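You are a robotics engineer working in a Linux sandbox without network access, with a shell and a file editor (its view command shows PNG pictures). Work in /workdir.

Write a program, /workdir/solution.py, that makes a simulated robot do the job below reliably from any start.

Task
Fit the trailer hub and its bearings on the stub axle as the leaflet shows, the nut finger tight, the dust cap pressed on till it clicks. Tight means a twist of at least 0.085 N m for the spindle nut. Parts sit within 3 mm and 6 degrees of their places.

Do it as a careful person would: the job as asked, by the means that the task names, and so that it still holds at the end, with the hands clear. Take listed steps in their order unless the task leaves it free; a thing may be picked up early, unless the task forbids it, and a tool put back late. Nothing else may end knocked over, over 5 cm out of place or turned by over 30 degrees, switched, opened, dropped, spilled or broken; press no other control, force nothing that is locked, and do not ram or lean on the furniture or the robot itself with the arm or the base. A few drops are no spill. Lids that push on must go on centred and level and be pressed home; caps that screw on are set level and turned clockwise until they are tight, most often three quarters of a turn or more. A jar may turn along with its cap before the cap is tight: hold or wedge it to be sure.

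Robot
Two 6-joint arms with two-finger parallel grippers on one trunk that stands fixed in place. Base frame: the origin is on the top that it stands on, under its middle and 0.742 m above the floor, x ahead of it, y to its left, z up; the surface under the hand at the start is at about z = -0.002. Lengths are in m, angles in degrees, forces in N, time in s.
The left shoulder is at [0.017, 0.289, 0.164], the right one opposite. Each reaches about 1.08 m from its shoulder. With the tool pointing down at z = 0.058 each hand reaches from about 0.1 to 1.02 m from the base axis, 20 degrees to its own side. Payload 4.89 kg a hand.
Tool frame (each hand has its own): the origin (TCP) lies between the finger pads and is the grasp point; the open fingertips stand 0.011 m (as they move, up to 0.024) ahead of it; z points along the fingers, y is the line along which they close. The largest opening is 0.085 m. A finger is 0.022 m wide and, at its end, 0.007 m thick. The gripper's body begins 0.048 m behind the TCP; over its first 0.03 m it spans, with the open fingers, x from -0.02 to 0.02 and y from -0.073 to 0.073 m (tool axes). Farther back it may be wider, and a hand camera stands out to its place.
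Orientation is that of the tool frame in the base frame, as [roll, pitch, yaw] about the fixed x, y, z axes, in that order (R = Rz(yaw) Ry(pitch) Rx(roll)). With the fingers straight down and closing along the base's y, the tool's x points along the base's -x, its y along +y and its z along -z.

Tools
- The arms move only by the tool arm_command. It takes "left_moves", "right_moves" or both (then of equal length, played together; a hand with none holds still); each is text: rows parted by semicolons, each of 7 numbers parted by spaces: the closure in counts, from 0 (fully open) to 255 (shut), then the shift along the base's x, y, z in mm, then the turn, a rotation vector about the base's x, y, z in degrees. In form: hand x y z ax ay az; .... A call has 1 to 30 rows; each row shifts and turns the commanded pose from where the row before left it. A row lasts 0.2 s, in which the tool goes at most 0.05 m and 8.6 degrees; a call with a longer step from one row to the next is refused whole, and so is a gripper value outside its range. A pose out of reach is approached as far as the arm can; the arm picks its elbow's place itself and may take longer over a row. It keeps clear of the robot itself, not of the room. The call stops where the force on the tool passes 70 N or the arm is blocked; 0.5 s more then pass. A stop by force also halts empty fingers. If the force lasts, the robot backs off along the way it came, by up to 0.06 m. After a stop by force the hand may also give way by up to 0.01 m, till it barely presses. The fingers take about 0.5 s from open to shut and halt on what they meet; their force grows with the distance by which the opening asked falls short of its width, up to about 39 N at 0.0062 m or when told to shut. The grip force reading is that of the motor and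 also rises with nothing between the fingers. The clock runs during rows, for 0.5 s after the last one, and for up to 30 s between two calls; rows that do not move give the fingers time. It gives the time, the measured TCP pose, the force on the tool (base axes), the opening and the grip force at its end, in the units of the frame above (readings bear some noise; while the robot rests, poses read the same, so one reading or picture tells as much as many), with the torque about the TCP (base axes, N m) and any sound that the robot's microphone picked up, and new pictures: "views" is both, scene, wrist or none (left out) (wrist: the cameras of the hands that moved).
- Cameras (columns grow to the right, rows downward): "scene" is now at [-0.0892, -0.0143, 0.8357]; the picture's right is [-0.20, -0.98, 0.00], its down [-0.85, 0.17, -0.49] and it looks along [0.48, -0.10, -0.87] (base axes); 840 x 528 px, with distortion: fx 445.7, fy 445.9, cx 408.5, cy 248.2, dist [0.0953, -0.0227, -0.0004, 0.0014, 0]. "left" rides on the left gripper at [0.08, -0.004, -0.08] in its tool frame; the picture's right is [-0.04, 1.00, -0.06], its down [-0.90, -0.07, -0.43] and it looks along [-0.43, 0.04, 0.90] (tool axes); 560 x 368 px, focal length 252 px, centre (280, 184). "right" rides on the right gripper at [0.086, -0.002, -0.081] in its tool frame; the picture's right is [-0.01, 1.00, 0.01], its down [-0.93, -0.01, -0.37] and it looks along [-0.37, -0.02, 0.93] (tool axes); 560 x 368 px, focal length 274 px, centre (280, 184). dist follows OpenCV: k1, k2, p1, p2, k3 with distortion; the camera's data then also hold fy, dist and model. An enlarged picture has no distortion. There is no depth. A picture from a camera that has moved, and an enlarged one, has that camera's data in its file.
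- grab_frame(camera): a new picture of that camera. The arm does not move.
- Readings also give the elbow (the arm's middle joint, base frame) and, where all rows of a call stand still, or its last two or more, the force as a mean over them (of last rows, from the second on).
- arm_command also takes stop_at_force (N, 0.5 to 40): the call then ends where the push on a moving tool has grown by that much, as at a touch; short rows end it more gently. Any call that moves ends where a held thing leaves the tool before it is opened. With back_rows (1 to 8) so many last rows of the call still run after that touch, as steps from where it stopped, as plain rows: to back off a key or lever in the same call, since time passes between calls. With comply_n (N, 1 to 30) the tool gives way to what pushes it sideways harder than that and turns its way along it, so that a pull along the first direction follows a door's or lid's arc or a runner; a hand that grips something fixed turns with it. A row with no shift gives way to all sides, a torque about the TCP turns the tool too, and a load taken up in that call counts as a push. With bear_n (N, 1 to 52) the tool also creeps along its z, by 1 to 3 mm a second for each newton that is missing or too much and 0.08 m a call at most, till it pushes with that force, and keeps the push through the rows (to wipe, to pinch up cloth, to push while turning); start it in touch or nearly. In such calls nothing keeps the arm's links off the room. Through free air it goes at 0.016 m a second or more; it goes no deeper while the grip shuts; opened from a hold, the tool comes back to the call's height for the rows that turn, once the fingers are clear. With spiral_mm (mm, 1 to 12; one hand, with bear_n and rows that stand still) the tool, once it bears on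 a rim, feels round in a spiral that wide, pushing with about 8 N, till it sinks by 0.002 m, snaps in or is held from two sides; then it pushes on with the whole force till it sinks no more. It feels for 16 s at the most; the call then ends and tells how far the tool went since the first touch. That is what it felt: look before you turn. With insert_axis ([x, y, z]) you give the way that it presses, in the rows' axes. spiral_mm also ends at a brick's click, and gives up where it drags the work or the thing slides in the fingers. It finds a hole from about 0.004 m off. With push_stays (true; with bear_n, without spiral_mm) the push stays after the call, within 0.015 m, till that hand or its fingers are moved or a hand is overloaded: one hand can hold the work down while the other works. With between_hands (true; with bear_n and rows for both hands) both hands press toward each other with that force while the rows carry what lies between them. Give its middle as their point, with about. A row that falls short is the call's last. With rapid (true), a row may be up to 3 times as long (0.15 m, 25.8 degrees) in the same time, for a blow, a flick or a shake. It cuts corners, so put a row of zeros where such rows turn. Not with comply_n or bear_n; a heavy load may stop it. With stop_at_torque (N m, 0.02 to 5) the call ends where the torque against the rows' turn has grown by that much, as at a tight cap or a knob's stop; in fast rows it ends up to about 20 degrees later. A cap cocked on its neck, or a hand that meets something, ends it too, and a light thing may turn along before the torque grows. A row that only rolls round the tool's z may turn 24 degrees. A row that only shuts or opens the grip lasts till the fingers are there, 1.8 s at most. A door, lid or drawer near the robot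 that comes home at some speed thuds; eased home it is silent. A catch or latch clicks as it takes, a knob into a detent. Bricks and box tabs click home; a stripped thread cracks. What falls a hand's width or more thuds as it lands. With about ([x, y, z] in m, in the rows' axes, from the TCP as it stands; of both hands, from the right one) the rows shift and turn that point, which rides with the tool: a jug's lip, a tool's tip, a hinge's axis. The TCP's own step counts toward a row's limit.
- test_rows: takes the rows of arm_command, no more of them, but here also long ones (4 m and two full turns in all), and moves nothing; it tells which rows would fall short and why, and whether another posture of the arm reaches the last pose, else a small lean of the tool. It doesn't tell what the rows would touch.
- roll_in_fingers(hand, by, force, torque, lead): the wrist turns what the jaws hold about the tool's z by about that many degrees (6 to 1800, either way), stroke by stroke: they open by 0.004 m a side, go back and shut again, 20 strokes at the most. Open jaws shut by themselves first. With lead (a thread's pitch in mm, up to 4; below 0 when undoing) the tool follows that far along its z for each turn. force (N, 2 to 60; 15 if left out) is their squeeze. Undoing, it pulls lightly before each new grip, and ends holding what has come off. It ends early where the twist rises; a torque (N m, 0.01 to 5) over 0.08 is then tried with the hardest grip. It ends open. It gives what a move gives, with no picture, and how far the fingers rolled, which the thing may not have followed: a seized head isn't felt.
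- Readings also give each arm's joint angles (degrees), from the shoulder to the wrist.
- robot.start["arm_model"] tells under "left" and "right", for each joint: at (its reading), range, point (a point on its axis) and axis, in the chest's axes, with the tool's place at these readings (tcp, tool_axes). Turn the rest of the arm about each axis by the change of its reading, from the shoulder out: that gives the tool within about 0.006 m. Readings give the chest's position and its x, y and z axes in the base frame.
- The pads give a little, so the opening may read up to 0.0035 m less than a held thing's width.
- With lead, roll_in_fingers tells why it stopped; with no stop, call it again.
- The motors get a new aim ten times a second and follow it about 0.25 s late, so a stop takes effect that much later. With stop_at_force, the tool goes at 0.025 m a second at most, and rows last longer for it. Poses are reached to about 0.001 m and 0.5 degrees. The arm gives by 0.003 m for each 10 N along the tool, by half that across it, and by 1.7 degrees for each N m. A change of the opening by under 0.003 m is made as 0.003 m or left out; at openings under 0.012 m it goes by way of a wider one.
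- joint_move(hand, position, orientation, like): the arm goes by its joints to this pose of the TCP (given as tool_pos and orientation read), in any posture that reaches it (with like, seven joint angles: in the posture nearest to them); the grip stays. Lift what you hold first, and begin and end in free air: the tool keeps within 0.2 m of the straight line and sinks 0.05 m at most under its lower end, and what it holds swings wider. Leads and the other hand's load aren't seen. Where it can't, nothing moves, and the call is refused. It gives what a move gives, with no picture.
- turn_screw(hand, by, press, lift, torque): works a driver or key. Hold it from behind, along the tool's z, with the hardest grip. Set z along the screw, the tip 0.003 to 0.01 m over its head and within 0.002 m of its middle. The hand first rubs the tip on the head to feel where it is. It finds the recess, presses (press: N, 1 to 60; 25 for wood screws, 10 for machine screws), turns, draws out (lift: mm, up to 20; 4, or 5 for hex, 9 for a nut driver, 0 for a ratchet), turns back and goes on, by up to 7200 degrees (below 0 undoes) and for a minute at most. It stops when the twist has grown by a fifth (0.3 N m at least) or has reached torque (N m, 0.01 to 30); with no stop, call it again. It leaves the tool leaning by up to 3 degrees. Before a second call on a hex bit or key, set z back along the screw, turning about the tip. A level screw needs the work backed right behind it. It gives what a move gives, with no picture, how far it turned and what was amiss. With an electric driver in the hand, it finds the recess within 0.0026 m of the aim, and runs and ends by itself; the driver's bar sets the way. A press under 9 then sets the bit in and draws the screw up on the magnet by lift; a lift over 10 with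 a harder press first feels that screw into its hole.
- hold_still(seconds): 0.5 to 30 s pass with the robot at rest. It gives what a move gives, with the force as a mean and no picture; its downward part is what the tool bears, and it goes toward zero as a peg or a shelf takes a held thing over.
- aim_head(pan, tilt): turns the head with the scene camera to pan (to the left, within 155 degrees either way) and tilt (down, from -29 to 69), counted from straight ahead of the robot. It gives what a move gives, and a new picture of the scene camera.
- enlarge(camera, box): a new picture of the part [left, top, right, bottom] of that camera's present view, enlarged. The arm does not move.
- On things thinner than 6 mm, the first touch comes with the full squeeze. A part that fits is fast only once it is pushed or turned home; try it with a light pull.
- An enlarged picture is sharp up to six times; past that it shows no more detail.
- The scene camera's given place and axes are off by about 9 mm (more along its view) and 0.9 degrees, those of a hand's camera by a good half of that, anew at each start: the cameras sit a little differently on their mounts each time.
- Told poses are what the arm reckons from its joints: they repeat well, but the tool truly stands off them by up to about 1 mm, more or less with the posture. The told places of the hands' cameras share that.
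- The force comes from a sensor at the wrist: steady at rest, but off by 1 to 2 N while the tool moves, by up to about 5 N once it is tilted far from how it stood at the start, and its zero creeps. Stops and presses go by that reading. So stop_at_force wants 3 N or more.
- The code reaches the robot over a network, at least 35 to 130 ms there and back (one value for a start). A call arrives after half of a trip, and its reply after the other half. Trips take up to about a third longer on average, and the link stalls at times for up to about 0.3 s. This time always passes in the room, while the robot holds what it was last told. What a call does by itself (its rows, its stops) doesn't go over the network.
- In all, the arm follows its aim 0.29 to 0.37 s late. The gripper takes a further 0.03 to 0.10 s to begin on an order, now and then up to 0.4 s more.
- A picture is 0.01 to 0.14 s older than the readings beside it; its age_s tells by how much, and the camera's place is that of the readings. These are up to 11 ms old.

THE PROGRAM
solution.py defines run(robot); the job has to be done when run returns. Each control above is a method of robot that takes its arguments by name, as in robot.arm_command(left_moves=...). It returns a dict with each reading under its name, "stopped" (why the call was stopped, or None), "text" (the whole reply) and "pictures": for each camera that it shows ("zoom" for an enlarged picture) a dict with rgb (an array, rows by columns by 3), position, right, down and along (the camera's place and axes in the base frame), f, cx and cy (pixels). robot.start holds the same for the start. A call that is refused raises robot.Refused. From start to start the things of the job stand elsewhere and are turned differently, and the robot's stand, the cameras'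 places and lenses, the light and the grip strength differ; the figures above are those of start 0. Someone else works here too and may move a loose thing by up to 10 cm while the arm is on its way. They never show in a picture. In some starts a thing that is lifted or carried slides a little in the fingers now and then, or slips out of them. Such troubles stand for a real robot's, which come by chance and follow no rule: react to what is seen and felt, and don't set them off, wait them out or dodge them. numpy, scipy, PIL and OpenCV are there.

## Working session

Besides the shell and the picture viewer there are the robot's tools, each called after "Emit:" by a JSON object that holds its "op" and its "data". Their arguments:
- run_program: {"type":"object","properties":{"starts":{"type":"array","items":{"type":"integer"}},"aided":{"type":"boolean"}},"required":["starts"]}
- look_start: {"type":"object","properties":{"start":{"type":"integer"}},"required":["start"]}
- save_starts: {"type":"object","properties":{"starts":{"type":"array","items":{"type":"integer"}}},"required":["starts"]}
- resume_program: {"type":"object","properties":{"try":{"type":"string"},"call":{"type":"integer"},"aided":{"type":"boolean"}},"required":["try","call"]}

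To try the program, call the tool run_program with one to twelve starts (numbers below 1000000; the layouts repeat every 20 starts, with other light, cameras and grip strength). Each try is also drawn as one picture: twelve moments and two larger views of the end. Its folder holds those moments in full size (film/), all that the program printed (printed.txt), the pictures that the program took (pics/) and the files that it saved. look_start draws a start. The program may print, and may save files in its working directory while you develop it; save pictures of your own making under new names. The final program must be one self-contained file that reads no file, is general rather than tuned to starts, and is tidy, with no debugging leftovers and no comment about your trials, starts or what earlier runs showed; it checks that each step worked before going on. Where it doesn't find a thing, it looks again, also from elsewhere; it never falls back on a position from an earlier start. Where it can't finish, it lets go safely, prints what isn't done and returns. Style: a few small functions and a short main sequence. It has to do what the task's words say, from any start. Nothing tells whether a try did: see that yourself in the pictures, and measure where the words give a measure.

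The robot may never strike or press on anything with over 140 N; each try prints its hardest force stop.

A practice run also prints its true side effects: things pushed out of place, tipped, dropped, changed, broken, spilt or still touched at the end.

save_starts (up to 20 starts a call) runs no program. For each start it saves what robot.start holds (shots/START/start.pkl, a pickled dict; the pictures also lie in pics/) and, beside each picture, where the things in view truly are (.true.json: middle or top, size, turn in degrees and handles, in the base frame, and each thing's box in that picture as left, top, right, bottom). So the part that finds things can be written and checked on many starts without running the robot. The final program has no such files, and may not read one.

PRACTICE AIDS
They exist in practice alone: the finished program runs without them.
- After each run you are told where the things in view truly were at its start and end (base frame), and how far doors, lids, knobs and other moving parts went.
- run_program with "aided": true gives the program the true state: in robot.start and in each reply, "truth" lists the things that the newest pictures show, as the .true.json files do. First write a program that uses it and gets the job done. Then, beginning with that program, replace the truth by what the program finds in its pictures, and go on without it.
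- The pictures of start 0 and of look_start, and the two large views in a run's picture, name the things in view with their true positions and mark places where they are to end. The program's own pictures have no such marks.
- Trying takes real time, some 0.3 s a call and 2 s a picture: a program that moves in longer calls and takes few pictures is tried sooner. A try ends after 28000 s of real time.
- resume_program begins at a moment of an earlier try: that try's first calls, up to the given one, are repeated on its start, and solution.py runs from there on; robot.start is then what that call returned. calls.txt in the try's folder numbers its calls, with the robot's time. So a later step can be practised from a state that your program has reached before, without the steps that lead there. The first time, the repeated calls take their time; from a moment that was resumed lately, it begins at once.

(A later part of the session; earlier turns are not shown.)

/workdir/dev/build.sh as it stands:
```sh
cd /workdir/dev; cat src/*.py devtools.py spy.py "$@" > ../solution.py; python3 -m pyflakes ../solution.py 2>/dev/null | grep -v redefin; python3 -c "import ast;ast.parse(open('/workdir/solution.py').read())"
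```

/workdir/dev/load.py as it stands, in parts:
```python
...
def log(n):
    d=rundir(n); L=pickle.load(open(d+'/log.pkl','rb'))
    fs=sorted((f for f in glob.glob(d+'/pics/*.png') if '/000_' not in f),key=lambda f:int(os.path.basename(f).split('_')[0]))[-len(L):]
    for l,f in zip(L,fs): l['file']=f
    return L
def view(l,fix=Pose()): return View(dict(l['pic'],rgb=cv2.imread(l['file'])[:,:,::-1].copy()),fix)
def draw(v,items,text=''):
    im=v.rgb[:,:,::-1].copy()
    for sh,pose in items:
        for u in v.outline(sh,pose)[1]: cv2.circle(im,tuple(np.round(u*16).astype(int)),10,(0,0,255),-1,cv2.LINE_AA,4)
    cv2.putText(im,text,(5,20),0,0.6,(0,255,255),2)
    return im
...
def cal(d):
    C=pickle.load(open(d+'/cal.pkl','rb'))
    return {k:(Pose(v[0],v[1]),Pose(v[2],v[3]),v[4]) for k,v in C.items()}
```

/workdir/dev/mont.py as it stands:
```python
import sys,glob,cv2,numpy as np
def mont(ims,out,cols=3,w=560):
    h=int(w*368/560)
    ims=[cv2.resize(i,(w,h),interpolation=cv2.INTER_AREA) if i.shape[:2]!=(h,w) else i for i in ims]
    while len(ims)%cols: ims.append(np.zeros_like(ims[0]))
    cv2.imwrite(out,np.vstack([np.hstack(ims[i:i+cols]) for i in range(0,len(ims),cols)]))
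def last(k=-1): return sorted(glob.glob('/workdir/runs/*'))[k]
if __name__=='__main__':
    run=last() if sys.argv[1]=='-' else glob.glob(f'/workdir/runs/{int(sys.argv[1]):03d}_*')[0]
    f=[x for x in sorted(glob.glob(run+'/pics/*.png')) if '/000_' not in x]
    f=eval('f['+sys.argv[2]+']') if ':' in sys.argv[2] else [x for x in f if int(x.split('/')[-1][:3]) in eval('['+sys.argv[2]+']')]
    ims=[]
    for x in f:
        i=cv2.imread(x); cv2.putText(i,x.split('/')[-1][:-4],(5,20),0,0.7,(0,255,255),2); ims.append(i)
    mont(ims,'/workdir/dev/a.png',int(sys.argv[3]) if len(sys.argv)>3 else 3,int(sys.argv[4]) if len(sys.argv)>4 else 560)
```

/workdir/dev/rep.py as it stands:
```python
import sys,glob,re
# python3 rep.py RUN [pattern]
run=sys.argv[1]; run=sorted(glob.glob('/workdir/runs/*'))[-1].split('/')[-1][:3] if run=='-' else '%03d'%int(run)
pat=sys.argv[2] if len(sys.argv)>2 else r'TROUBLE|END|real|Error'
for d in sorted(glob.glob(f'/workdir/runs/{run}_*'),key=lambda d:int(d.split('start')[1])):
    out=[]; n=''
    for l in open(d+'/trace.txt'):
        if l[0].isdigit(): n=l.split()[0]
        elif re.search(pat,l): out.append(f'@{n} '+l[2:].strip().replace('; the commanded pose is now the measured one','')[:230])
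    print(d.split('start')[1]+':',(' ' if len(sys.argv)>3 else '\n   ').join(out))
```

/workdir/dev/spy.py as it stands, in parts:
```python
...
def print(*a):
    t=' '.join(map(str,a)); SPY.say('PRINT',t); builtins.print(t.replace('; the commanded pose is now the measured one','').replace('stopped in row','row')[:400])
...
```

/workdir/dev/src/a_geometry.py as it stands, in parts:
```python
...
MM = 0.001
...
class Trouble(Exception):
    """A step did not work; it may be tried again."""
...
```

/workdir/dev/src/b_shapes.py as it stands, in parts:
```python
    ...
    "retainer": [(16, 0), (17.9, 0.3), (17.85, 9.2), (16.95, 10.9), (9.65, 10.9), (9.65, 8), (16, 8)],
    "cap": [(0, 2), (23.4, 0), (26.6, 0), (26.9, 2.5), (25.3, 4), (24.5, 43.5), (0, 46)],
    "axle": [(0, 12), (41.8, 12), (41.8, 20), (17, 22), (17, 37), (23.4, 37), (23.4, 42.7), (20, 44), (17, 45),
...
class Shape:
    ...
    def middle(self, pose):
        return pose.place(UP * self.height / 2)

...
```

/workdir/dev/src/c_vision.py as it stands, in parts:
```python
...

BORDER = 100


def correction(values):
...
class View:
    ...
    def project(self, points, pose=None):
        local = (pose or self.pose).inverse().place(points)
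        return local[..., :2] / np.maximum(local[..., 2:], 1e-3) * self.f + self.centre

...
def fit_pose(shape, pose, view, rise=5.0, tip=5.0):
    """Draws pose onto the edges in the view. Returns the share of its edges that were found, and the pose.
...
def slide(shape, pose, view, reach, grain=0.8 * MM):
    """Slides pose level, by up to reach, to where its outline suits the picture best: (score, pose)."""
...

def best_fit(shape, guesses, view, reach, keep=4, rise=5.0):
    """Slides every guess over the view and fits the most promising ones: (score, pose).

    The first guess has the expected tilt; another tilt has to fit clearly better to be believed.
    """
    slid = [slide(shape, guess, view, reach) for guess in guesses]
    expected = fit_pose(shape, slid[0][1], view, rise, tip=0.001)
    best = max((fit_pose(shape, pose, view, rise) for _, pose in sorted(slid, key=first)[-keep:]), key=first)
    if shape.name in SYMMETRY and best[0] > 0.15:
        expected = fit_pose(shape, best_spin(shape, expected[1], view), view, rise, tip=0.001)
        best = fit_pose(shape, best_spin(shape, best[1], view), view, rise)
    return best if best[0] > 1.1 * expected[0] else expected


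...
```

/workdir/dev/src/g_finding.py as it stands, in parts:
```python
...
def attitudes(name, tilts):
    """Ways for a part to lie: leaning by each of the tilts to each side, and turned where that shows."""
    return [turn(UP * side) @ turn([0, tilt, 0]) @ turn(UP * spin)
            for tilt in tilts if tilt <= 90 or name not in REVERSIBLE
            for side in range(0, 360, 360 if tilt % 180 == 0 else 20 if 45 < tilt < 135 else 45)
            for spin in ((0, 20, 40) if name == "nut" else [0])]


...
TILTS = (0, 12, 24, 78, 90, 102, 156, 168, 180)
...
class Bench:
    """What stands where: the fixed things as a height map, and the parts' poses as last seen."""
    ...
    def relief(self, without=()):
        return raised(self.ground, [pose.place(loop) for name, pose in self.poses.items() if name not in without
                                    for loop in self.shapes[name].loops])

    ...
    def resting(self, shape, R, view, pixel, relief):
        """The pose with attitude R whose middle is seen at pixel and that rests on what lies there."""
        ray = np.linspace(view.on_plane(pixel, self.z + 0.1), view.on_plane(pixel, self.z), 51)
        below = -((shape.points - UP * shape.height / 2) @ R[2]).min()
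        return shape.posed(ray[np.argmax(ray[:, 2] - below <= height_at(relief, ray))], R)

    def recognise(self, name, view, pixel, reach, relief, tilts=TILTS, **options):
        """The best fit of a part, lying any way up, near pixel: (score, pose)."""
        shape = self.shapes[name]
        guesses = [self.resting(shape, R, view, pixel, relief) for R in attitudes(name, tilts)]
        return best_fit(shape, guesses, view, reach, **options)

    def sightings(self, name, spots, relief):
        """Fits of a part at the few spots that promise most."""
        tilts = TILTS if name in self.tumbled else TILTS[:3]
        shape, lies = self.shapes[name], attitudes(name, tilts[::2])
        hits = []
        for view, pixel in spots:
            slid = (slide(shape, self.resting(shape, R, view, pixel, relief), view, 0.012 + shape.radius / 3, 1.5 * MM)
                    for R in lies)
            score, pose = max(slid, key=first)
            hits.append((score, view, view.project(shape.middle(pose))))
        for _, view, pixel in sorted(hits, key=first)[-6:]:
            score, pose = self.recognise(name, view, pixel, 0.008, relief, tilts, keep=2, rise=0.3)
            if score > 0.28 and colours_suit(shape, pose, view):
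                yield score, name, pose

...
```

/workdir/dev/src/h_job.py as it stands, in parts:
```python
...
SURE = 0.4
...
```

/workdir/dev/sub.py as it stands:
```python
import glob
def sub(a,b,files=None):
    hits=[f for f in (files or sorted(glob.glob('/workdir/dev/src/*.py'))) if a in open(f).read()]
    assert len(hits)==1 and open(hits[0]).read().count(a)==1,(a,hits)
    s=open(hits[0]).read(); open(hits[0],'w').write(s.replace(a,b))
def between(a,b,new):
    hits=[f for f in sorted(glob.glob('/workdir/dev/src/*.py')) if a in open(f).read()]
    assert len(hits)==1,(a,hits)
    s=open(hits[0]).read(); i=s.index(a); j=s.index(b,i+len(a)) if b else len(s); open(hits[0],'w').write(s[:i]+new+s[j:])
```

```bash
cd /workdir/dev && cat src/h_job.py
```

```text
# ---------------------------------------------------------------- choosing grips

# In the leaflet's order, in mm at nominal size. grip: width across the fingers; tips: how far above its
# underside the fingertips go; entered: height of its underside once it is well on; seat: that height
# when it is home; top and span: height of the face that the fingertips then press on, and their opening.
Step = namedtuple("Step", "grip tips entered seat top span")
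STEPS = {
    "large bearing": Step(46, 2.5, 70, 45, 61.3, 31),
    "hub": Step(56, 25, 56, 46.8, 102.8, 38),
    "small bearing": Step(40.5, 3, 108, 92, 108, 23),
    "washer": Step(37, 1, 124, 108, 112, 23),
    "nut": Step(27, 2.5, 126, 112.5, 125.5, 22),
    "retainer": Step(36, 2, 120, 116.3, 127.2, 26),
    "cap": Step(52, 12, 104, 95, 141.2, 0),
}
PUSH_FITS = ("large bearing", "hub", "small bearing", "cap")
FINGER_LENGTH = 71 * MM
FINGER_GAP = 11 * MM
HOVER = 0.06
TOPPLED = 45


def step_of(shape):
    """The figures for a part at its real size. The palm meets the axle's tip, which limits how low the fingers press."""
    step = Step(*np.multiply(STEPS[shape.name], MM * shape.scale))
    return step._replace(top=max(step.top, AXLE_HEIGHT * shape.scale - FINGER_LENGTH))


def backed(pose, distance=HOVER):
    return pose.shifted(-pose.axis * distance)


def pitched(pose, angle):
    """The tool pose turned about the line along which the fingers close; a positive angle lifts the camera."""
    return pose @ Pose(R=turn([0, angle, 0]))


def grips(shape, pose):
    """The tool poses in which the fingers close across a part that lies the right way up."""
    step = step_of(shape)
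    yaws = {"nut": range(30, 360, 60), "hub": range(0, 360, 90)}.get(shape.name, range(0, 360, 15))
    return [pose @ downward(UP * (step.tips + fingertip(step.grip)), yaw) for yaw in yaws]


def righting_grips(shape, pose):
    """Slanting grips on a toppled part, from which pitching the hand rolls it toward upright."""
    middle = shape.middle(pose)
    corner = [*middle[:2], max(pose.place(shape.points)[:, 2].min() + 3 * MM, middle[2] - 15 * MM)]
    yaws = range(0, 360, 30) if pose.tilt > 150 else [np.degrees(np.arctan2(-pose.axis[1], -pose.axis[0]))]
    return [pitched(downward(corner, yaw), pitch) @ Pose([pitch / 4 * MM, 0, -fingertip(step_of(shape).grip)])
            for yaw in yaws for pitch in ([-30] if pose.tilt > 120 else [-25, -10, 0])]


def by_room(choices, relief, width):
    """Sorts (cost, arm, tool pose) choices, adding a cost for how closely the height map crowds the hand."""
    margins = [cv2.dilate(relief, cv2.getStructuringElement(cv2.MORPH_ELLIPSE, (k, k))) for k in (1, 3, 5, 9, 13)]
    hand = hand_points(width)

    def total(choice):
        cost, arm, tool = choice
        points = np.vstack([tool.place(hand), backed(tool).place(hand)])
        crowding = sum(np.clip(height_at(margin, points) - points[:, 2] - MM, 0, 5 * MM).max() for margin in margins)
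        return cost + crowding / MM + abs(wrap((tool @ OVER).yaw - arm.heading(tool.p))) / 60

    return [choice[1:] for choice in sorted(choices, key=total)]


# ---------------------------------------------------------------- work on the axle

def carrying_pose(arm, shape, height):
    """The tool pose that holds the part upright over the axle with its underside at height."""
    yaw = (over_axle(arm, height) @ arm.held).yaw
    if shape.name == "hub":
        yaw += wrap(arm.axle.yaw - yaw, 90)
    return upright(arm.axle.place(UP * height), yaw) @ arm.held.inverse()


def check_hold(arm, shape):
    """Sees how the part sits in the fingers now, since it may have slid."""
    middle = shape.middle(arm.held)
    view = arm.look(arm.pose.place(middle), shape.radius + 0.012)
    guesses = [arm.pose @ shape.posed(middle + UP * sunk * MM, turn([0, swung, 0]) @ arm.held.R)
               for sunk in (0, 5, 10) for swung in (0, -8, 8, -16, 16)]
    score, pose = best_fit(shape, guesses, view, 0.008)
    if score > 0.2:
        arm.held = arm.pose.inverse() @ pose


def wriggle(tool, pivot, twist):
    """Rows that twist the tool to and fro about a point of its own frame, and rock it once round."""
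    turns = [(1.5 * cos, 1.5 * sin, twist * sin) for cos, sin, _ in circle(1, count=12)]
    return [tool @ Pose(pivot, turn(angles)) @ Pose(-pivot) for angles in turns] + [tool] * 3


def slide_on(arm, shape):
    """Lowers the part over the axle, twisting it to and fro where it catches. Returns whether it is well on."""
    step = step_of(shape)
    arm.move(carrying_pose(arm, shape, AXLE_HEIGHT * shape.scale + 5 * MM))
    for _ in range(3):
        depth = (arm.aim @ arm.held).p[2] - arm.axle.p[2] - step.seat
        arm.feel(arm.aim.shifted(-UP * (depth + 2 * MM)), force=5)
        if (arm.pose @ arm.held).p[2] - arm.axle.p[2] < step.entered:
            return True
        arm.follow(wriggle(Pose(arm.pose.p - UP * 2.5 * MM, arm.aim.R), arm.held.p, 14))
    return False


def thread_on(arm, shape, relief):
    """Carries the held part to the axle, slides it on and lets go."""
    for _ in range(3):
        above = carrying_pose(arm, shape, AXLE_HEIGHT * shape.scale + 0.018)
        arm.travel(above, relief, arm.held.place(shape.points[::5]))
        check_hold(arm, shape)
        if slide_on(arm, shape):
            return let_go(arm)
    raise Trouble("it does not slide onto the axle")


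def let_go(arm):
    arm.held = None
    arm.jaws(arm.width + FINGER_GAP)
    arm.move(arm.aim.at_height(max(arm.aim.p[2], 0.19)), step=0.015)


def touch_top(arm, shape):
    """Lowers the fingertips onto the part on the axle. Returns how far it stands above its seat."""
    step = step_of(shape)
    start = AXLE_HEIGHT * shape.scale + shape.height + 3 * MM
    return touch_down(arm, step.span, start, step.top - 5 * MM, step=2.5 * MM) - step.top


def press_home(arm, shape, most_force):
    """Presses on the part with the fingertips, harder and harder, until it is felt to stay at its height."""
    step, proud, felt_home = step_of(shape), touch_top(arm, shape), 0
    while felt_home < 3 and arm.force[2] < most_force and proud > -3 * MM:
        deeper = arm.aim.shifted(arm.force * [0.05 * MM, 0.05 * MM, 0] - UP * 2.5 * MM)
        stuck = arm.force[2] > 15 and not felt_home
        arm.follow(wriggle(deeper, UP * fingertip(step.span), 8) if stuck else [deeper] * 3)
        proud = fingertip_height(arm) - step.top
        felt_home += arm.clicked if shape.name == "cap" else proud < 0.8 * MM
    arm.move(arm.aim.at_height(0.21), step=0.015)
    if abs(proud) > 1.5 * MM:
        raise Trouble(f"it is {proud / MM:.1f} mm off its seat")


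def resists_twist(arm):
    """Grips the nut and turns the hand a little. Returns whether the nut holds against more than finger torque."""
    slack, width, tight = arm.torque[2], arm.width, False
    arm.jaws(0)
    for _ in range(8):
        arm.follow([arm.aim @ Pose(R=turn(UP * 1.5))] * 3)
        tight = arm.torque[2] - slack > 2 * NUT_TORQUE
        if tight:
            break
    arm.jaws(width)
    return tight


NUT_TORQUE = 0.12
NUT_PITCH = 1.5


def run_nut_down(arm, shape):
    """Turns the nut clockwise between the fingers until it is tight."""
    step = step_of(shape)
    for _ in range(6):
        proud = touch_top(arm, shape)
        if proud < -3 * MM:
            raise Trouble("it is not on the axle")
        arm.move(arm.aim.shifted(UP * 5 * MM))
        arm.jaws(step.grip + 0.015)
        arm.move(over_axle(arm, step.top + proud - 9 * MM + fingertip(step.grip)), step=0.005)
        reply = arm.note(arm.robot.roll_in_fingers(hand=arm.side, by=1080, force=15, torque=NUT_TORQUE, lead=NUT_PITCH))
        arm.aim, arm.closure = arm.pose, round(255 * (1 - arm.width / OPENING))
        tight = reply["stopped"] and resists_twist(arm)
        arm.move(arm.aim.shifted(UP * 0.035))
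        if tight:
            return
    raise Trouble("it does not come tight")


def seen_on_seat(arm, shape):
    """The pose of the part as the hand's camera sees it on its seat; None if it is not seen there."""
    seat = arm.axle.shifted(UP * step_of(shape).seat)
    arm.move(over_axle(arm, 0.19))
    arm.jaws(OPENING)
    view = arm.look(shape.middle(seat), shape.radius + 0.016)
    guesses = [Pose(seat.p + UP * proud * MM, R) for proud in (0, 4, 8, 12, 16) for R in attitudes(shape.name, [0])]
    score, pose = best_fit(shape, guesses, view, 2 * MM)
    return pose if score > 0.28 and norm((pose.p - seat.p)[:2]) < 3 * MM and pose.tilt < 6 else None


def line_up_hub(arm, shape):
    """Turns the seated hub until its studs are seen over the corners of the plate."""
    for _ in range(3):
        pose = seen_on_seat(arm, shape)
        if not pose:
            raise Trouble("it is not seen on its seat")
        askew = wrap(arm.axle.yaw - pose.yaw, 90)
        if abs(askew) < 2:
            return
        grip = min(grips(shape, pose), key=lambda tool: norm(turn_of(tool.R @ arm.aim.R.T)))
        arm.jaws(step_of(shape).grip + FINGER_GAP)
        arm.move(backed(grip, 0.08))
        arm.feel(grip, step=3 * MM)
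        arm.jaws(0)
        arm.follow(arm.path(arm.aim, arm.aim @ Pose(R=turn(-UP * askew))))
        let_go(arm)
    raise Trouble("its studs do not line up")


def make_fast(arm, shape):
    """Brings a part that has been slid on all the way home, and checks that it is."""
    if shape.name == "nut":
        run_nut_down(arm, shape)
    press_home(arm, shape, 56 if shape.name in PUSH_FITS else 20)
    if shape.name == "large bearing" and not seen_on_seat(arm, shape):
        raise Trouble("it is not seen on its seat")
    if shape.name == "hub":
        line_up_hub(arm, shape)
    if shape.name == "cap" and not arm.clicked:
        raise Trouble("it did not click")


def is_on_axle(arm, shape, relief):
    """Whether a part that the hand had over the axle has stayed on it."""
    arm.travel(over_axle(arm, 0.24), relief, lowest=0.24)
    if shape.name == "large bearing":
        return bool(seen_on_seat(arm, shape))
    proud = touch_top(arm, shape)
    arm.move(arm.aim.at_height(0.21), step=0.015)
    return proud > -1.2 * MM


# ---------------------------------------------------------------- the job

HEAD_AIMS = [(5, 64), (-25, 55), (30, 55)]
SURE = 0.4
ATTEMPTS = 10


class Fitter:
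    """The robot at the bench."""

    def __init__(self, robot):
        self.robot = robot
        self.arms = [Arm(robot, side, robot.start) for side in ("left", "right")]
        self.arm = self.arms[1]
        self.head = self.bench = None
        self.ruled_out, self.failed_grips = [], []

    def park(self, but=None):
        for arm in self.arms:
            if arm is not but:
                arm.park()

    def calibrate(self, axle):
        """Corrects all three cameras against the axle and maps the bench."""
        for arm in self.arms:
            scale = calibrate(arm, axle)
            arm.park()
            axle = arm.axle
        view = self.head.look(axle.p + UP * 0.05, 0.13)
        self.head.fix = adjust([view], [axle_marks(view, axle)], axle, scale)[0]
        self.bench = Bench(self.head.look(), axle, scale)

    def find_axle(self):
        for pan, tilt in HEAD_AIMS:
            self.park()
            self.robot.aim_head(pan=pan, tilt=tilt)
            self.head = Camera(self.robot, "scene")
            for plate in blue_plates(self.head.look())[:1]:
                try:
                    return self.calibrate(plate)
                except Trouble as trouble:
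                    print(f"Looking again: {trouble}")
        raise Trouble("the stub axle was not found")

    def outlooks(self):
        """Sets of enlarged pictures that cover the bench: from the head, then from each raised hand."""
        self.park()
        yield [self.head.look(np.array([x, y, 0]), 0.17) for x in (0.05, 0.3, 0.56) for y in (-0.28, 0.07, 0.42)]
        for arm in self.arms:
            spot = arm.base + [0.33, 0.3 * arm.inward, 0]
            below = upright(spot, arm.heading(spot))
            arm.jaws(OPENING)
            arm.move(below.at_height(0.45) @ OVER, swing=True)
            views = [arm.look(below.place([x, y, 0]), 0.13) for x in (-0.1, 0.05, 0.22) for y in (-0.3, 0, 0.3)]
            arm.park()
            yield views

    def search(self, name):
        """Surveys the bench for this part and those that follow it, from place to place until it is sure."""
        names, scores = list(STEPS)[list(STEPS).index(name):], dict.fromkeys(STEPS, 0)
        for views in self.outlooks():
            for other, (score, pose) in self.bench.survey(names, views, self.ruled_out).items():
                if score > scores[other]:
                    scores[other], self.bench.poses[other] = score, pose
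            if scores[name] > SURE:
                return
            self.bench.tumbled.add(name)
        if not scores[name]:
            self.ruled_out.clear()
            raise Trouble("it was not found")

    def choose_grip(self, shape, arms):
        """The arm and the grip within its reach that leave the hand most room."""
        pose = self.bench.poses[shape.name]
        choices = [(20 * max(abs(norm(pose.p - arm.base) - 0.55) - 0.2, 0) + 2 * (arm is not self.arm)
                    + sum(8 * (tool.R[:, 1] @ failed.R[:, 1]) ** 8 for failed in self.failed_grips), arm, tool)
                   for arm in arms for tool in (grips if pose.tilt < TOPPLED else righting_grips)(shape, pose)]
        for arm, grip in by_room(choices, self.bench.relief(without=[shape.name]), step_of(shape).grip + FINGER_GAP):
            self.park(but=arm)
            if arm.can_follow([backed(grip).at_height(arm.aim.p[2]), backed(grip), grip]):
                return arm, grip
        raise Trouble("it is out of reach")

    def inspect(self, shape):
        """Brings the better placed hand over the part and takes a close look at it."""
        bench, middle = self.bench, shape.middle(self.bench.poses[shape.name])
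        self.arm, grip = self.choose_grip(shape, self.arms)
        self.arm.jaws(step_of(shape).grip + FINGER_GAP)
        self.arm.travel(downward(middle + UP * 0.078, (grip @ OVER).yaw), bench.relief(), lowest=0.25)
        view = self.arm.look(middle, shape.radius + 0.016)
        score, pose = bench.recognise(shape.name, view, view.project(middle), 0.015, bench.relief(without=[shape.name]))
        if score < SURE:
            self.ruled_out.append((shape.name, middle))
            raise Trouble("it is not where it was seen")
        bench.poses[shape.name] = pose

    def pick(self, shape):
        """Finds the part and grips it."""
        if shape.name not in self.bench.poses:
            self.search(shape.name)
        self.inspect(shape)
        arm, grip = self.choose_grip(shape, [self.arm])
        self.failed_grips.append(grip)
        arm.travel(backed(grip), self.bench.relief())
        arm.feel(backed(grip, -10 * MM if shape.name == "washer" else 0), step=2.1 * MM)
        if (grip.p - arm.pose.p) @ grip.axis > np.clip(0.35 * shape.height, 3 * MM, 8 * MM):
            raise Trouble("the fingers met something beside it")
        arm.jaws(0)
        if abs(arm.width - step_of(shape).grip) > 5 * MM:
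            raise Trouble("the fingers did not close on it")
        arm.held = arm.pose.inverse() @ self.bench.poses.pop(shape.name)
        self.bench.tumbled.add(shape.name)
        self.ruled_out, self.failed_grips = [], []

    def set_down(self, shape):
        """Puts the held part on a free spot, rolling it toward upright if it is not."""
        arm, bench, relief = self.arm, self.bench, self.bench.relief()
        pitch, choices = 60 if (arm.pose @ arm.held).tilt > TOPPLED else 0, []
        for spot in bench.free_spots(shape.radius + 0.04):
            for yaw in (0, -40, 40):
                tool = pitched(downward(spot, arm.heading(spot) + yaw), pitch)
                lowest = (tool @ arm.held).place(shape.points)[:, 2].min()
                choices.append((5 * norm(spot - bench.axle.p), arm, tool.shifted(UP * (bench.z + 0.02 - lowest))))
        for _, tool in by_room(choices, relief, arm.width + FINGER_GAP)[:60]:
            if arm.can_follow([tool.at_height(0.2), tool.shifted(-UP * 0.02)]):
                arm.travel(tool, relief, arm.held.place(shape.points[::5]))
                arm.feel(tool.shifted(-UP * 0.03))
                bench.poses[shape.name] = arm.pose @ arm.held
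                return let_go(arm)
        raise Trouble("there is no free spot to put it on")

    def fetch(self, shape):
        """Gets the part into a hand, the right way up."""
        for _ in range(4):
            self.pick(shape)
            if (self.arm.pose @ self.arm.held).tilt < TOPPLED:
                return
            self.set_down(shape)
        raise Trouble("it does not stay upright")

    def free_hand(self, shape):
        """After a mishap: puts down what the hand still holds and lifts it clear."""
        self.bench.poses.pop(shape.name, None)
        if self.arm.held and self.arm.width > step_of(shape).grip - 5 * MM:
            self.set_down(shape)
        else:
            let_go(self.arm)

    def fit(self, name):
        """Gets one part home, going on from wherever a mishap leaves it."""
        shape = self.bench.shapes[name]
        for arm in self.arms:
            arm.clicked = False
        got_there = False
        for attempt in range(ATTEMPTS):
            try:
                if attempt:
                    got_there |= norm((self.arm.pose.p - self.arm.axle.p)[:2]) < 0.03
                    self.free_hand(shape)
                if not (got_there and is_on_axle(self.arm, shape, self.bench.relief())):
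                    self.fetch(shape)
                    thread_on(self.arm, shape, self.bench.relief())
                make_fast(self.arm, shape)
                self.bench.poses[name] = self.bench.axle.shifted(UP * step_of(shape).seat)
                return
            except (Trouble, self.robot.Refused) as trouble:
                print(f"The {name}: {trouble}")
        self.free_hand(shape)
        raise Trouble(f"the {name} could not be fitted")


def run(robot):
    fitter, to_do = Fitter(robot), list(STEPS)
    try:
        fitter.find_axle()
        for name in STEPS:
            fitter.fit(name)
            to_do.remove(name)
        fitter.park()
    except (Trouble, robot.Refused) as trouble:
        print(f"Stopped, because {trouble}. Not fitted: {', '.join(to_do)}.")
```

```bash
cd /workdir/dev && cat t_conf.py && cat spy.py devtools.py resume.py x1.py && ls /workdir /workdir/tries 2>/dev/null | head -80
```

```text
from load import *
import collections
R=collections.defaultdict(list)
for d in runs(*map(int,sys.argv[2:])):
    L=log(d); C=cal(d); fix,ax,s=C['scene']; st=d.split('start')[1]
    B=Bench(view([l for l in L if l['tag']=='calibrate:'][-1],fix),ax,s); rel=B.relief()
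    for l in L:
        if not l['tag'].startswith('inspect'): continue
        n=l['tag'][8:]; v=view(l,C[l['camera']][0]); t=l['truth'].get(n)
        if not t or abs(v.project(np.array(t['centre']))/v.size-.5).max()>.2 or t['centre'][2]>0.05: continue
        for m in (SH.values() if sys.argv[1]=='all' else [n]):
            sc,P=B.recognise(m,v,v.project(np.array(t['centre']))+5,0.015,rel); sh=B.shapes[m]
            pts=P.place(sh.points); gap=(pts[:,2]-height_at(rel,pts)).min()/MM
            if m==n and (abs(P.tilt-t['tilt'])>2.5 or n in SYMMETRY and abs(wrap(P.yaw-t['yaw']-30*(n=='nut'),SYMMETRY[n]))>2.5): print(st,l['n'],n,'%.2f'%sc,'t%.1f/%d'%(P.tilt,t['tilt']),'y%.0f'%wrap(P.yaw-t['yaw']-30*(n=='nut'),SYMMETRY.get(n,1)))
            R[n,m].append(sc)
for n in SH.values(): print(n[:5].ljust(6),'min %.2f med %.2f'%(min(R[n,n]),np.median(R[n,n])),'| this model on others: ',' '.join('%s %.2f'%(m[:3],max(R[m,n])) for m in SH.values() if m!=n and R[m,n]))
# development wrapper: logs calls, compares with truth when there is one
import traceback, resource, builtins
_run=run; SPY=None; BRIEF=[]
def print(*a):
    t=' '.join(map(str,a)); SPY.say('PRINT',t); builtins.print(t.replace('; the commanded pose is now the measured one','').replace('stopped in row','row')[:400])
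def f1(v): return '['+' '.join('%.1f'%x for x in v)+']'
def terr(n,P,sh):
    t=SPY.truth.get(n)
    if not t: return 't%.0f'%P.tilt
    return f1((sh.middle(P)-t['centre'])/MM)+' t%.1f/%d'%(P.tilt,t['tilt'])+(' y%.1f'%wrap(P.yaw-t['yaw']-30*(n=='nut'),60 if n=='nut' else 90) if n in('nut','hub') else '')
def hook(owner,name,after=None,tag=True):
    g=globals(); f=g[name] if owner is None else getattr(owner,name)
    def w(*a,**k):
        old=SPY.tag
        if tag: SPY.tag=name+':'+','.join(x if isinstance(x,str) else x.name for x in a if isinstance(x,(str,Shape))); SPY.say('>',SPY.tag)
        t=time.process_time()
        try: r=f(*a,**k)
        except Trouble as e:
            if not getattr(e,'said',0):
                e.said=1; n=SPY.tag.split(':')[-1]; T=SPY.truth.get(n); SPY.say('TROUBLE',SPY.tag,e,T and (T['centre'],T['tilt']))
            raise
        finally: SPY.tag=old
        if after: SPY.say('<',name,'cpu%.1f'%(time.process_time()-t),after(r,*a))
        return r
    if owner is None: g[name]=w
    else: setattr(owner,name,w)
STATE={}
_best=best_fit
def best_fit(sh,*a,**k):
    r=_best(sh,*a,**k)
    if not SPY.tag.startswith('survey'): SPY.say('fit',f'{SPY.tag} {sh.name} {r[0]:.2f} '+terr(sh.name,r[1],sh))
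    return r
def _cal(r,arm,*a):
    STATE[arm.side]=(arm.camera.fix.p,arm.camera.fix.R,arm.axle.p,arm.axle.R,r)
    return f'{arm.side} {f1(arm.axle.p/MM)} yaw {arm.axle.yaw:.1f} s {r:.4f} true '+str([(round(t['size'][0]/0.124,3),t['foot_top_z'][0]) for n,t in SPY.truth.items() if n=='hub'])
def _gb(r,F,*a):
    STATE['scene']=(F.head.fix.p,F.head.fix.R,F.bench.axle.p,F.bench.axle.R,F.bench.scale); pickle.dump(STATE,open('cal.pkl','wb')); return f1(F.bench.leaflet.p/MM)
hook(None,'calibrate',_cal,False); hook(Fitter,'calibrate',_gb)
hook(None,'touch_top',lambda r,arm,sh,*a:'%s %.1f'%(sh.name,r/MM),False)
hook(Bench,'survey',lambda r,B,*a:' | '.join(n[:3]+' %.2f '%sc+terr(n,P,B.shapes[n]) for n,(sc,P) in r.items()))
def _held(h): return 'held '+f1(h.p/MM)+f1(lean_of(-h.axis)[:2])
for n in [n for n,v in vars(Fitter).items() if callable(v) and n not in('__init__','calibrate','park','fetch','outlooks','choose_grip','pick')]: hook(Fitter,n)
hook(Fitter,'pick',lambda r,F,*a:_held(F.arm.held)+' w%.1f'%(F.arm.width/MM/F.bench.scale))
hook(None,'check_hold',lambda r,arm,*a:_held(arm.held))
for n in 'slide_on thread_on press_home run_nut_down seen_on_seat line_up_hub is_on_axle resists_twist'.split(): hook(None,n,(lambda r,*a:str(bool(r))) if n in('slide_on','is_on_axle','resists_twist') else None)
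def verdict():
    T=SPY.truth
    if 'scene' not in STATE or 'hub' not in T: return
    s=STATE['scene'][4]; ax=Pose(*STATE['scene'][2:4])
    out=[]
    for n,st in STEPS.items():
        if n not in T: continue
        d=(np.array(T[n]['centre'])-ax.p)/MM; d[2]-=st.seat*s+Shape(n,s).height/2/MM
        out.append('%s %.0f/%.0f/%d'%(n[:3],norm(d[:2]),d[2],T[n]['tilt']))
    SPY.say('END',' '.join(out),'yaw %.1f'%wrap(T['hub']['yaw']-ax.yaw,90))
def run(robot):
    global SPY
    SPY=Spy(robot); t=time.time()
    try: _run(SPY); SPY.tag='end'; SPY.grab_frame(camera='scene'); verdict()
    except Exception: print(traceback.format_exc()[-390:]); SPY.say(traceback.format_exc())
    SPY.say('real %.0f s, %d MB'%(time.time()-t,resource.getrusage(0).ru_maxrss/1024)); save()
import pickle, time
np.set_printoptions(precision=4,suppress=True,linewidth=170)
SH={'dust cap':'cap','large taper bearing':'large bearing','nut retainer':'retainer','small taper bearing':'small bearing','spindle nut':'nut','thrust washer':'washer','trailer hub':'hub'}
def tru(r): return {SH.get(t['name'],t['name']):t for t in r.get('truth',[])}
LOG=[]
def extra(r): return [l for l in r['text'].split('\n') if not l.startswith(('left_','right_','left joints','right joints','chest','head ','time_s','stopped'))]
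class Spy:
    """records every call"""
    def __init__(s,robot): s.r=robot; s.start=robot.start; s.Refused=robot.Refused; s.tag=''; s.truth=tru(robot.start); s.last=robot.start; s.n=0; s.f=open('trace.txt','w')
    def __getattr__(s,name):
        def call(**k):
            t0=time.time(); r=getattr(s.r,name)(**k); t0=time.time()-t0; s.truth.update(tru(r)); s.n+=1
            if 'time_s' in r: s.last=r
            for c,p in r.get('pictures',{}).items():
                LOG.append(dict(n=s.n,tag=s.tag,camera=k.get('camera','scene'),file=f'{s.n:03d}_{c}.png',pic={a:b for a,b in p.items() if a!='rgb'},truth=tru(r),reading={a:b for a,b in s.last.items() if a.startswith(('left_','right_'))}))
            side='left' if 'left_moves' in k or k.get('hand')=='left' else 'right' if 'right_moves' in k or k.get('hand')=='right' else getattr(s,'__dict__').get('side','left')
            s.__dict__['side']=side
            o={a:b for a,b in k.items() if not a.endswith('_moves')}
            m=k.get(side+'_moves')
            if m:
                a=np.array([[float(x) for x in row.split()] for row in m.split(';')]); m=f'{side[0]} n{len(a)} g{a[-1,0]:.0f} {np.round(a[:,1:].sum(0),1).tolist()}'
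            st=' '.join(str(r[side+'_'+x]) for x in ('tool_pos','orientation','force','ft_torque','width')) if side+'_tool_pos' in r else ''
            s.f.write(f"{s.n} {r.get('time_s','')} ({t0:.1f}) {name} {m or ''} {o or ''} -> {st} {r['stopped'] or ''} {extra(r) if name not in ('enlarge','grab_frame') and extra(r) else ''}\n"); s.f.flush()
            return r
        return call
    def say(s,*a):
        t=' '.join(str(x) for x in a); s.f.write('# '+t+'\n'); s.f.flush()
def save(): pickle.dump(LOG,open('log.pkl','wb'))
MODEL={'left': {'point': [[0.06, 0.42, 0.0], [0.0169, 0.2889, 0.0], [0.0169, 0.2889, 0.0], [0.0285, 0.423, 0.4239], [0.3946, 0.3025, 0.4954], [0.3549, 0.1819, 0.4954], [0.45, 0.1505, 0.3955]]}, 'right': {'point': [[0.06, -0.42, 0.0], [0.0292, -0.2855, 0.0], [0.0292, -0.2855, 0.0], [0.0824, -0.4077, 0.4243], [0.4645, -0.3202, 0.4214], [0.4362, -0.1964, 0.4214], [0.5337, -0.174, 0.3214]]}}
def resumed(robot,side='left',closure=255):
    a=Arm(robot,side,dict(robot.start,arm_model=MODEL)); a.closure=closure; return a
def resumed_fitter(robot,d,side,closure=None):
    global SPY
    SPY=Spy(robot); SPY.start=dict(robot.start,arm_model=MODEL)
    F=Fitter(SPY); C=pickle.load(open(f'/workdir/runs/{d}/cal.pkl','rb')); STATE.update(C); pickle.dump(C,open('cal.pkl','wb'))
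    for a in F.arms:
        v=C[a.side]; a.camera.fix=Pose(v[0],v[1]); a.axle=Pose(v[2],v[3]); a.closure=round(255*(1-a.width/OPENING))
        if a.side==side:
            F.arm=a
            if closure is not None: a.closure=closure
    F.scale=C['scene'][4]
    return F
def run(robot):
    x=robot.start['right_tool_pos']
    d,n=('024_start6','cap') if abs(x[1]-0.0968)<0.002 else ('024_start5','small bearing') if x[1]<0.1 else ('024_start10','large bearing')
    F=resumed_fitter(robot,d,'right'); SPY.say('< calibrate s %.2f'%F.scale)
    make_fast(F.arm,Shape(n,F.scale)); save()
/workdir:
dev
pics
runs
shots
solution.py
start0
```

```bash
cd /workdir/dev && python3 - <<'E'
from sub import *
sub('"cap": [(0, 2), (23.4, 0), (26.6, 0), (26.9, 2.5), (25.3, 4), (24.5, 43.5), (0, 46)],','"cap": [(0, 2), (23.4, 0), (27, 1.9), (25.8, 5.7), (24.6, 43.5), (0, 46)],')
sub('best[0] > 1.1 * expected[0]','best[0] > 1.25 * expected[0]')
E
time python3 t_conf.py own 24 27; df -h /workdir | tail -1
```

```text
5 264 retainer 0.56 t22.1/19 y-0
6 264 retainer 0.52 t19.7/17 y-0
9 159 hub 0.16 t0.0/17 y3
cap    min 0.40 med 0.56 | this model on others:  
large  min 0.66 med 0.73 | this model on others:  
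retai  min 0.42 med 0.55 | this model on others:  
small  min 0.71 med 0.77 | this model on others:  
nut    min 0.45 med 0.58 | this model on others:  
washe  min 0.54 med 0.70 | this model on others:  
hub    min 0.16 med 0.48 | this model on others:  
/dev/vda        252G  2.9G   79G   4% /
real	0m30.272s
user	0m37.229s
sys	0m0.251s
```

```bash
cd /workdir/dev && cat show.py load.py; python3 rep.py 24 'inspect:hub' | grep -A8 -i 'start9\|^9' | head -20
```

```text
# show.py RUN start:call,call start:call  -> overlays the best fit near the truth
from load import *
ims=[]
for a in sys.argv[2:]:
    s,cs=a.split(':'); d=glob.glob('/workdir/runs/%03d_start%s'%(int(sys.argv[1]),s))[0]; L=log(d); C=cal(d)
    for l in L:
        if str(l['n']) in cs.split(',') or l['tag'].replace(':','-') in cs.split(','):
            n=l['tag'].split(':')[1]; fix,ax,sc=C[l['camera']]; v=view(l,fix); t=l['truth'].get(n); items=[]; score=0
            if t:
                sh=Shape(n,sc); score,P=best_fit(sh,[sh.posed(np.array(t['centre']),A) for A in attitudes(n,TILTS)],v,0.004); items=[(sh,P)]
            ims.append(draw(v,items,f'{s} @{l["n"]} {l["tag"]} {score:.2f}'))
mont(ims[:9],'a.png',3,480)
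import glob,json,os,sys
exec(''.join(open(f).read() for f in sorted(glob.glob('/workdir/dev/src/*.py'))+['/workdir/dev/devtools.py']))
from mont import mont
def rundir(n): return n if str(n).startswith('/') else sorted(glob.glob('/workdir/runs/*'))[-1] if n in('-',-1) else glob.glob(f'/workdir/runs/{int(n):03d}_*')[0]
def picture(f):
    p={k:(np.array(v) if isinstance(v,list) else v) for k,v in json.load(open(f[:-4]+'.json')).items()}; p['rgb']=cv2.imread(f)[:,:,::-1].copy(); return p
def log(n):
    d=rundir(n); L=pickle.load(open(d+'/log.pkl','rb'))
    fs=sorted((f for f in glob.glob(d+'/pics/*.png') if '/000_' not in f),key=lambda f:int(os.path.basename(f).split('_')[0]))[-len(L):]
    for l,f in zip(L,fs): l['file']=f
    return L
def view(l,fix=Pose()): return View(dict(l['pic'],rgb=cv2.imread(l['file'])[:,:,::-1].copy()),fix)
def draw(v,items,text=''):
    im=v.rgb[:,:,::-1].copy()
    for sh,pose in items:
        for u in v.outline(sh,pose)[1]: cv2.circle(im,tuple(np.round(u*16).astype(int)),10,(0,0,255),-1,cv2.LINE_AA,4)
    cv2.putText(im,text,(5,20),0,0.6,(0,255,255),2)
    return im
def runs(*ns): return [d for n in ns for d in sorted(glob.glob(f'/workdir/runs/{n:03d}_*'),key=lambda d:int(d.split('start')[1]))]
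def cal(d):
    C=pickle.load(open(d+'/cal.pkl','rb'))
    return {k:(Pose(v[0],v[1]),Pose(v[2],v[3]),v[4]) for k,v in C.items()}
9: @103 > inspect:hub
   @107 fit inspect:hub hub 0.50 [0.3 -0.0 -1.2] t0.1/0 y1.7
   @126 > inspect:hub
   @133 fit inspect:hub hub 0.50 [-0.6 0.7 -1.3] t0.1/0 y0.5
   @152 > inspect:hub
   @159 fit inspect:hub hub 0.49 [0.3 0.2 -0.8] t17.2/17 y9.3
10: 
11: @100 > inspect:hub
   @104 fit inspect:hub hub 0.54 [0.2 0.6 -0.4] t0.1/0 y0.4
```

```bash
cd /workdir/dev && cat > t_a.py <<'E'
from load import *
d=glob.glob('/workdir/runs/024_start9')[0]; L=log(d); C=cal(d); fix,ax,s=C['scene']
B=Bench(view([l for l in L if l['tag']=='calibrate:'][-1],fix),ax,s); rel=B.relief()
l=[l for l in L if l['n']==159][0]; v=view(l,C[l['camera']][0]); t=l['truth']['hub']; print(t)
sh=B.shapes['hub']; pix=v.project(np.array(t['centre']))+5
G=[B.resting(sh,R,v,pix,rel) for R in attitudes('hub',TILTS)]
sl=sorted([slide(sh,g,v,0.015) for g in G],key=first)[-8:]
ims=[]
for sc,P in sl:
    s2,Q=fit_pose(sh,P,v); s3,Q3=fit_pose(sh,Q,v); print('%.0f'%sc,'%.0f'%P.tilt,(sh.middle(P)-t['centre'])/MM,'%.2f'%s2,'%.0f'%Q.tilt,(sh.middle(Q)-t['centre'])/MM,'%.2f'%s3)
    ims.append(draw(v,[(sh,Q)]))
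mont(ims[-4:],'a.png',2,560)
E
python3 t_a.py
```

```text
{'name': 'trailer hub', 'centre': [0.154, 0.143, 0.037], 'size': [0.134, 0.134, 0.061], 'yaw': 70.0, 'tilt': 17, 'foot_top_z': [-0.018, 0.092]}
103 168 [-0.8654  8.2546 -5.4843] 0.17 168 [ 0.435   8.191  -5.7509] 0.20
105 168 [ 5.1919  5.9231 -5.4843] 0.15 169 [ 5.7094  6.0458 -6.3784] 0.14
105 12 [ 0.9731  2.3781 -5.4843] 0.48 17 [ 0.3363  0.194  -0.7076] 0.48
107 168 [-2.3669 -5.036  -5.4843] 0.10 168 [-2.7144 -5.7737 -3.7155] 0.15
107 156 [ 7.3817  0.8825 -3.4843] 0.14 153 [ 7.239  -0.8454 -2.4864] 0.17
109 168 [ 1.7555  1.9205 -5.4843] 0.13 166 [ 3.6263  2.3788 -6.4959] 0.13
110 168 [ 0.7121 -3.3597 -5.4843] 0.15 170 [ 0.4171 -0.9379 -9.0271] 0.18
111 156 [ 5.3313  4.4715 -3.4843] 0.13 158 [ 4.7722  2.6365 -2.8643] 0.14
```

View /workdir/dev/a.png

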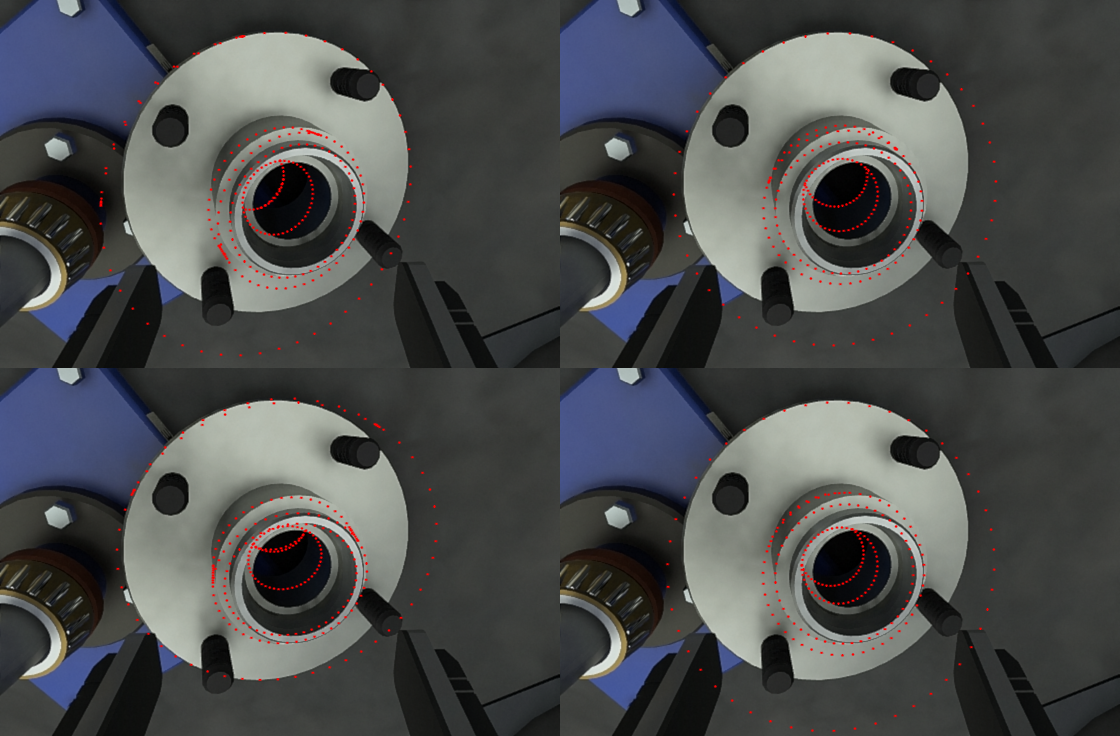

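```bash
cd /workdir/dev && python3 - <<'E'
from sub import *
sub('def best_fit(shape, guesses, view, reach, keep=4, rise=5.0):','def best_fit(shape, guesses, view, reach, keep=15, rise=5.0):')
E
time python3 t_conf.py all 24 27
```

```text
5 264 retainer 0.56 t22.1/19 y-0
6 264 retainer 0.52 t19.7/17 y-0
cap    min 0.40 med 0.56 | this model on others:  lar 0.18 ret 0.12 sma 0.17 nut 0.12 was 0.14 hub 0.63
large  min 0.66 med 0.73 | this model on others:  cap 0.14 ret 0.20 sma 0.36 nut 0.14 was 0.18 hub 0.26
retai  min 0.42 med 0.55 | this model on others:  cap 0.13 lar 0.27 sma 0.49 nut 0.29 was 0.60 hub 0.38
small  min 0.71 med 0.77 | this model on others:  cap 0.16 lar 0.39 ret 0.33 nut 0.27 was 0.38 hub 0.24
nut    min 0.45 med 0.58 | this model on others:  cap 0.12 lar 0.26 ret 0.30 sma 0.33 was 0.33 hub 0.25
washe  min 0.54 med 0.70 | this model on others:  cap 0.14 lar 0.28 ret 0.46 sma 0.50 nut 0.28 hub 0.28
hub    min 0.37 med 0.48 | this model on others:  cap 0.10 lar 0.20 ret 0.19 sma 0.19 nut 0.08 was 0.18
real	3m34.270s
user	4m20.501s
sys	0m0.448s
```

```bash
cd /workdir/dev && python3 - <<'E'
from sub import *
sub('''        score, pose = bench.recognise(shape.name, view, view.project(middle), 0.015, bench.relief(without=[shape.name]))
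        if score < SURE:
            self.ruled_out.append((shape.name, middle))
            raise Trouble("it is not where it was seen")
        bench.poses[shape.name] = pose
''','''        pose = bench.confirm(shape, view, view.project(middle))
        if not pose:
            self.ruled_out.append((shape.name, middle))
            raise Trouble("it is not where it was seen")
        bench.poses[shape.name] = pose
''')
sub('''    def sightings(self, name, spots, relief):''','''    def confirm(self, shape, view, pixel):
        """The pose of a part in a close view; None if it fits poorly, or much worse than another of its size."""
        relief = self.relief(without=[shape.name])
        fits = {other.name: self.recognise(other.name, view, pixel, 0.015, relief)
                for other in self.shapes.values() if abs(other.radius - shape.radius) < 6 * MM}
        score, pose = fits[shape.name]
        return pose if score > max(SEEN, 0.75 * max(fits.values(), key=first)[0]) else None

    def sightings(self, name, spots, relief):''')
sub('if score > 0.28 and colours_suit','if score > SEEN and colours_suit')
sub('return pose if score > 0.28 and norm','return pose if score > SEEN and norm')
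sub('BORDER = 100\n','BORDER = 100\nSEEN, SURE = 0.28, 0.4  # shares of a shape\'s edges that have to be found in a picture\n')
sub('SURE = 0.4\nATTEMPTS','ATTEMPTS')
sub('''NUT_TORQUE = 0.12
NUT_PITCH = 1.5


def run_nut''','def run_nut')
sub('FINGER_LENGTH = 71 * MM\n','NUT_TORQUE = 0.12\nNUT_PITCH = 1.5\nFINGER_LENGTH = 71 * MM\n')
E
sh build.sh; cat rep.py
```

```text
import sys,glob,re
# python3 rep.py RUN [pattern]
run=sys.argv[1]; run=sorted(glob.glob('/workdir/runs/*'))[-1].split('/')[-1][:3] if run=='-' else '%03d'%int(run)
pat=sys.argv[2] if len(sys.argv)>2 else r'TROUBLE|END|real|Error'
for d in sorted(glob.glob(f'/workdir/runs/{run}_*'),key=lambda d:int(d.split('start')[1])):
    out=[]; n=''
    for l in open(d+'/trace.txt'):
        if l[0].isdigit(): n=l.split()[0]
        elif re.search(pat,l): out.append(f'@{n} '+l[2:].strip().replace('; the commanded pose is now the measured one','')[:230])
    print(d.split('start')[1]+':',(' ' if len(sys.argv)>3 else '\n   ').join(out))
```

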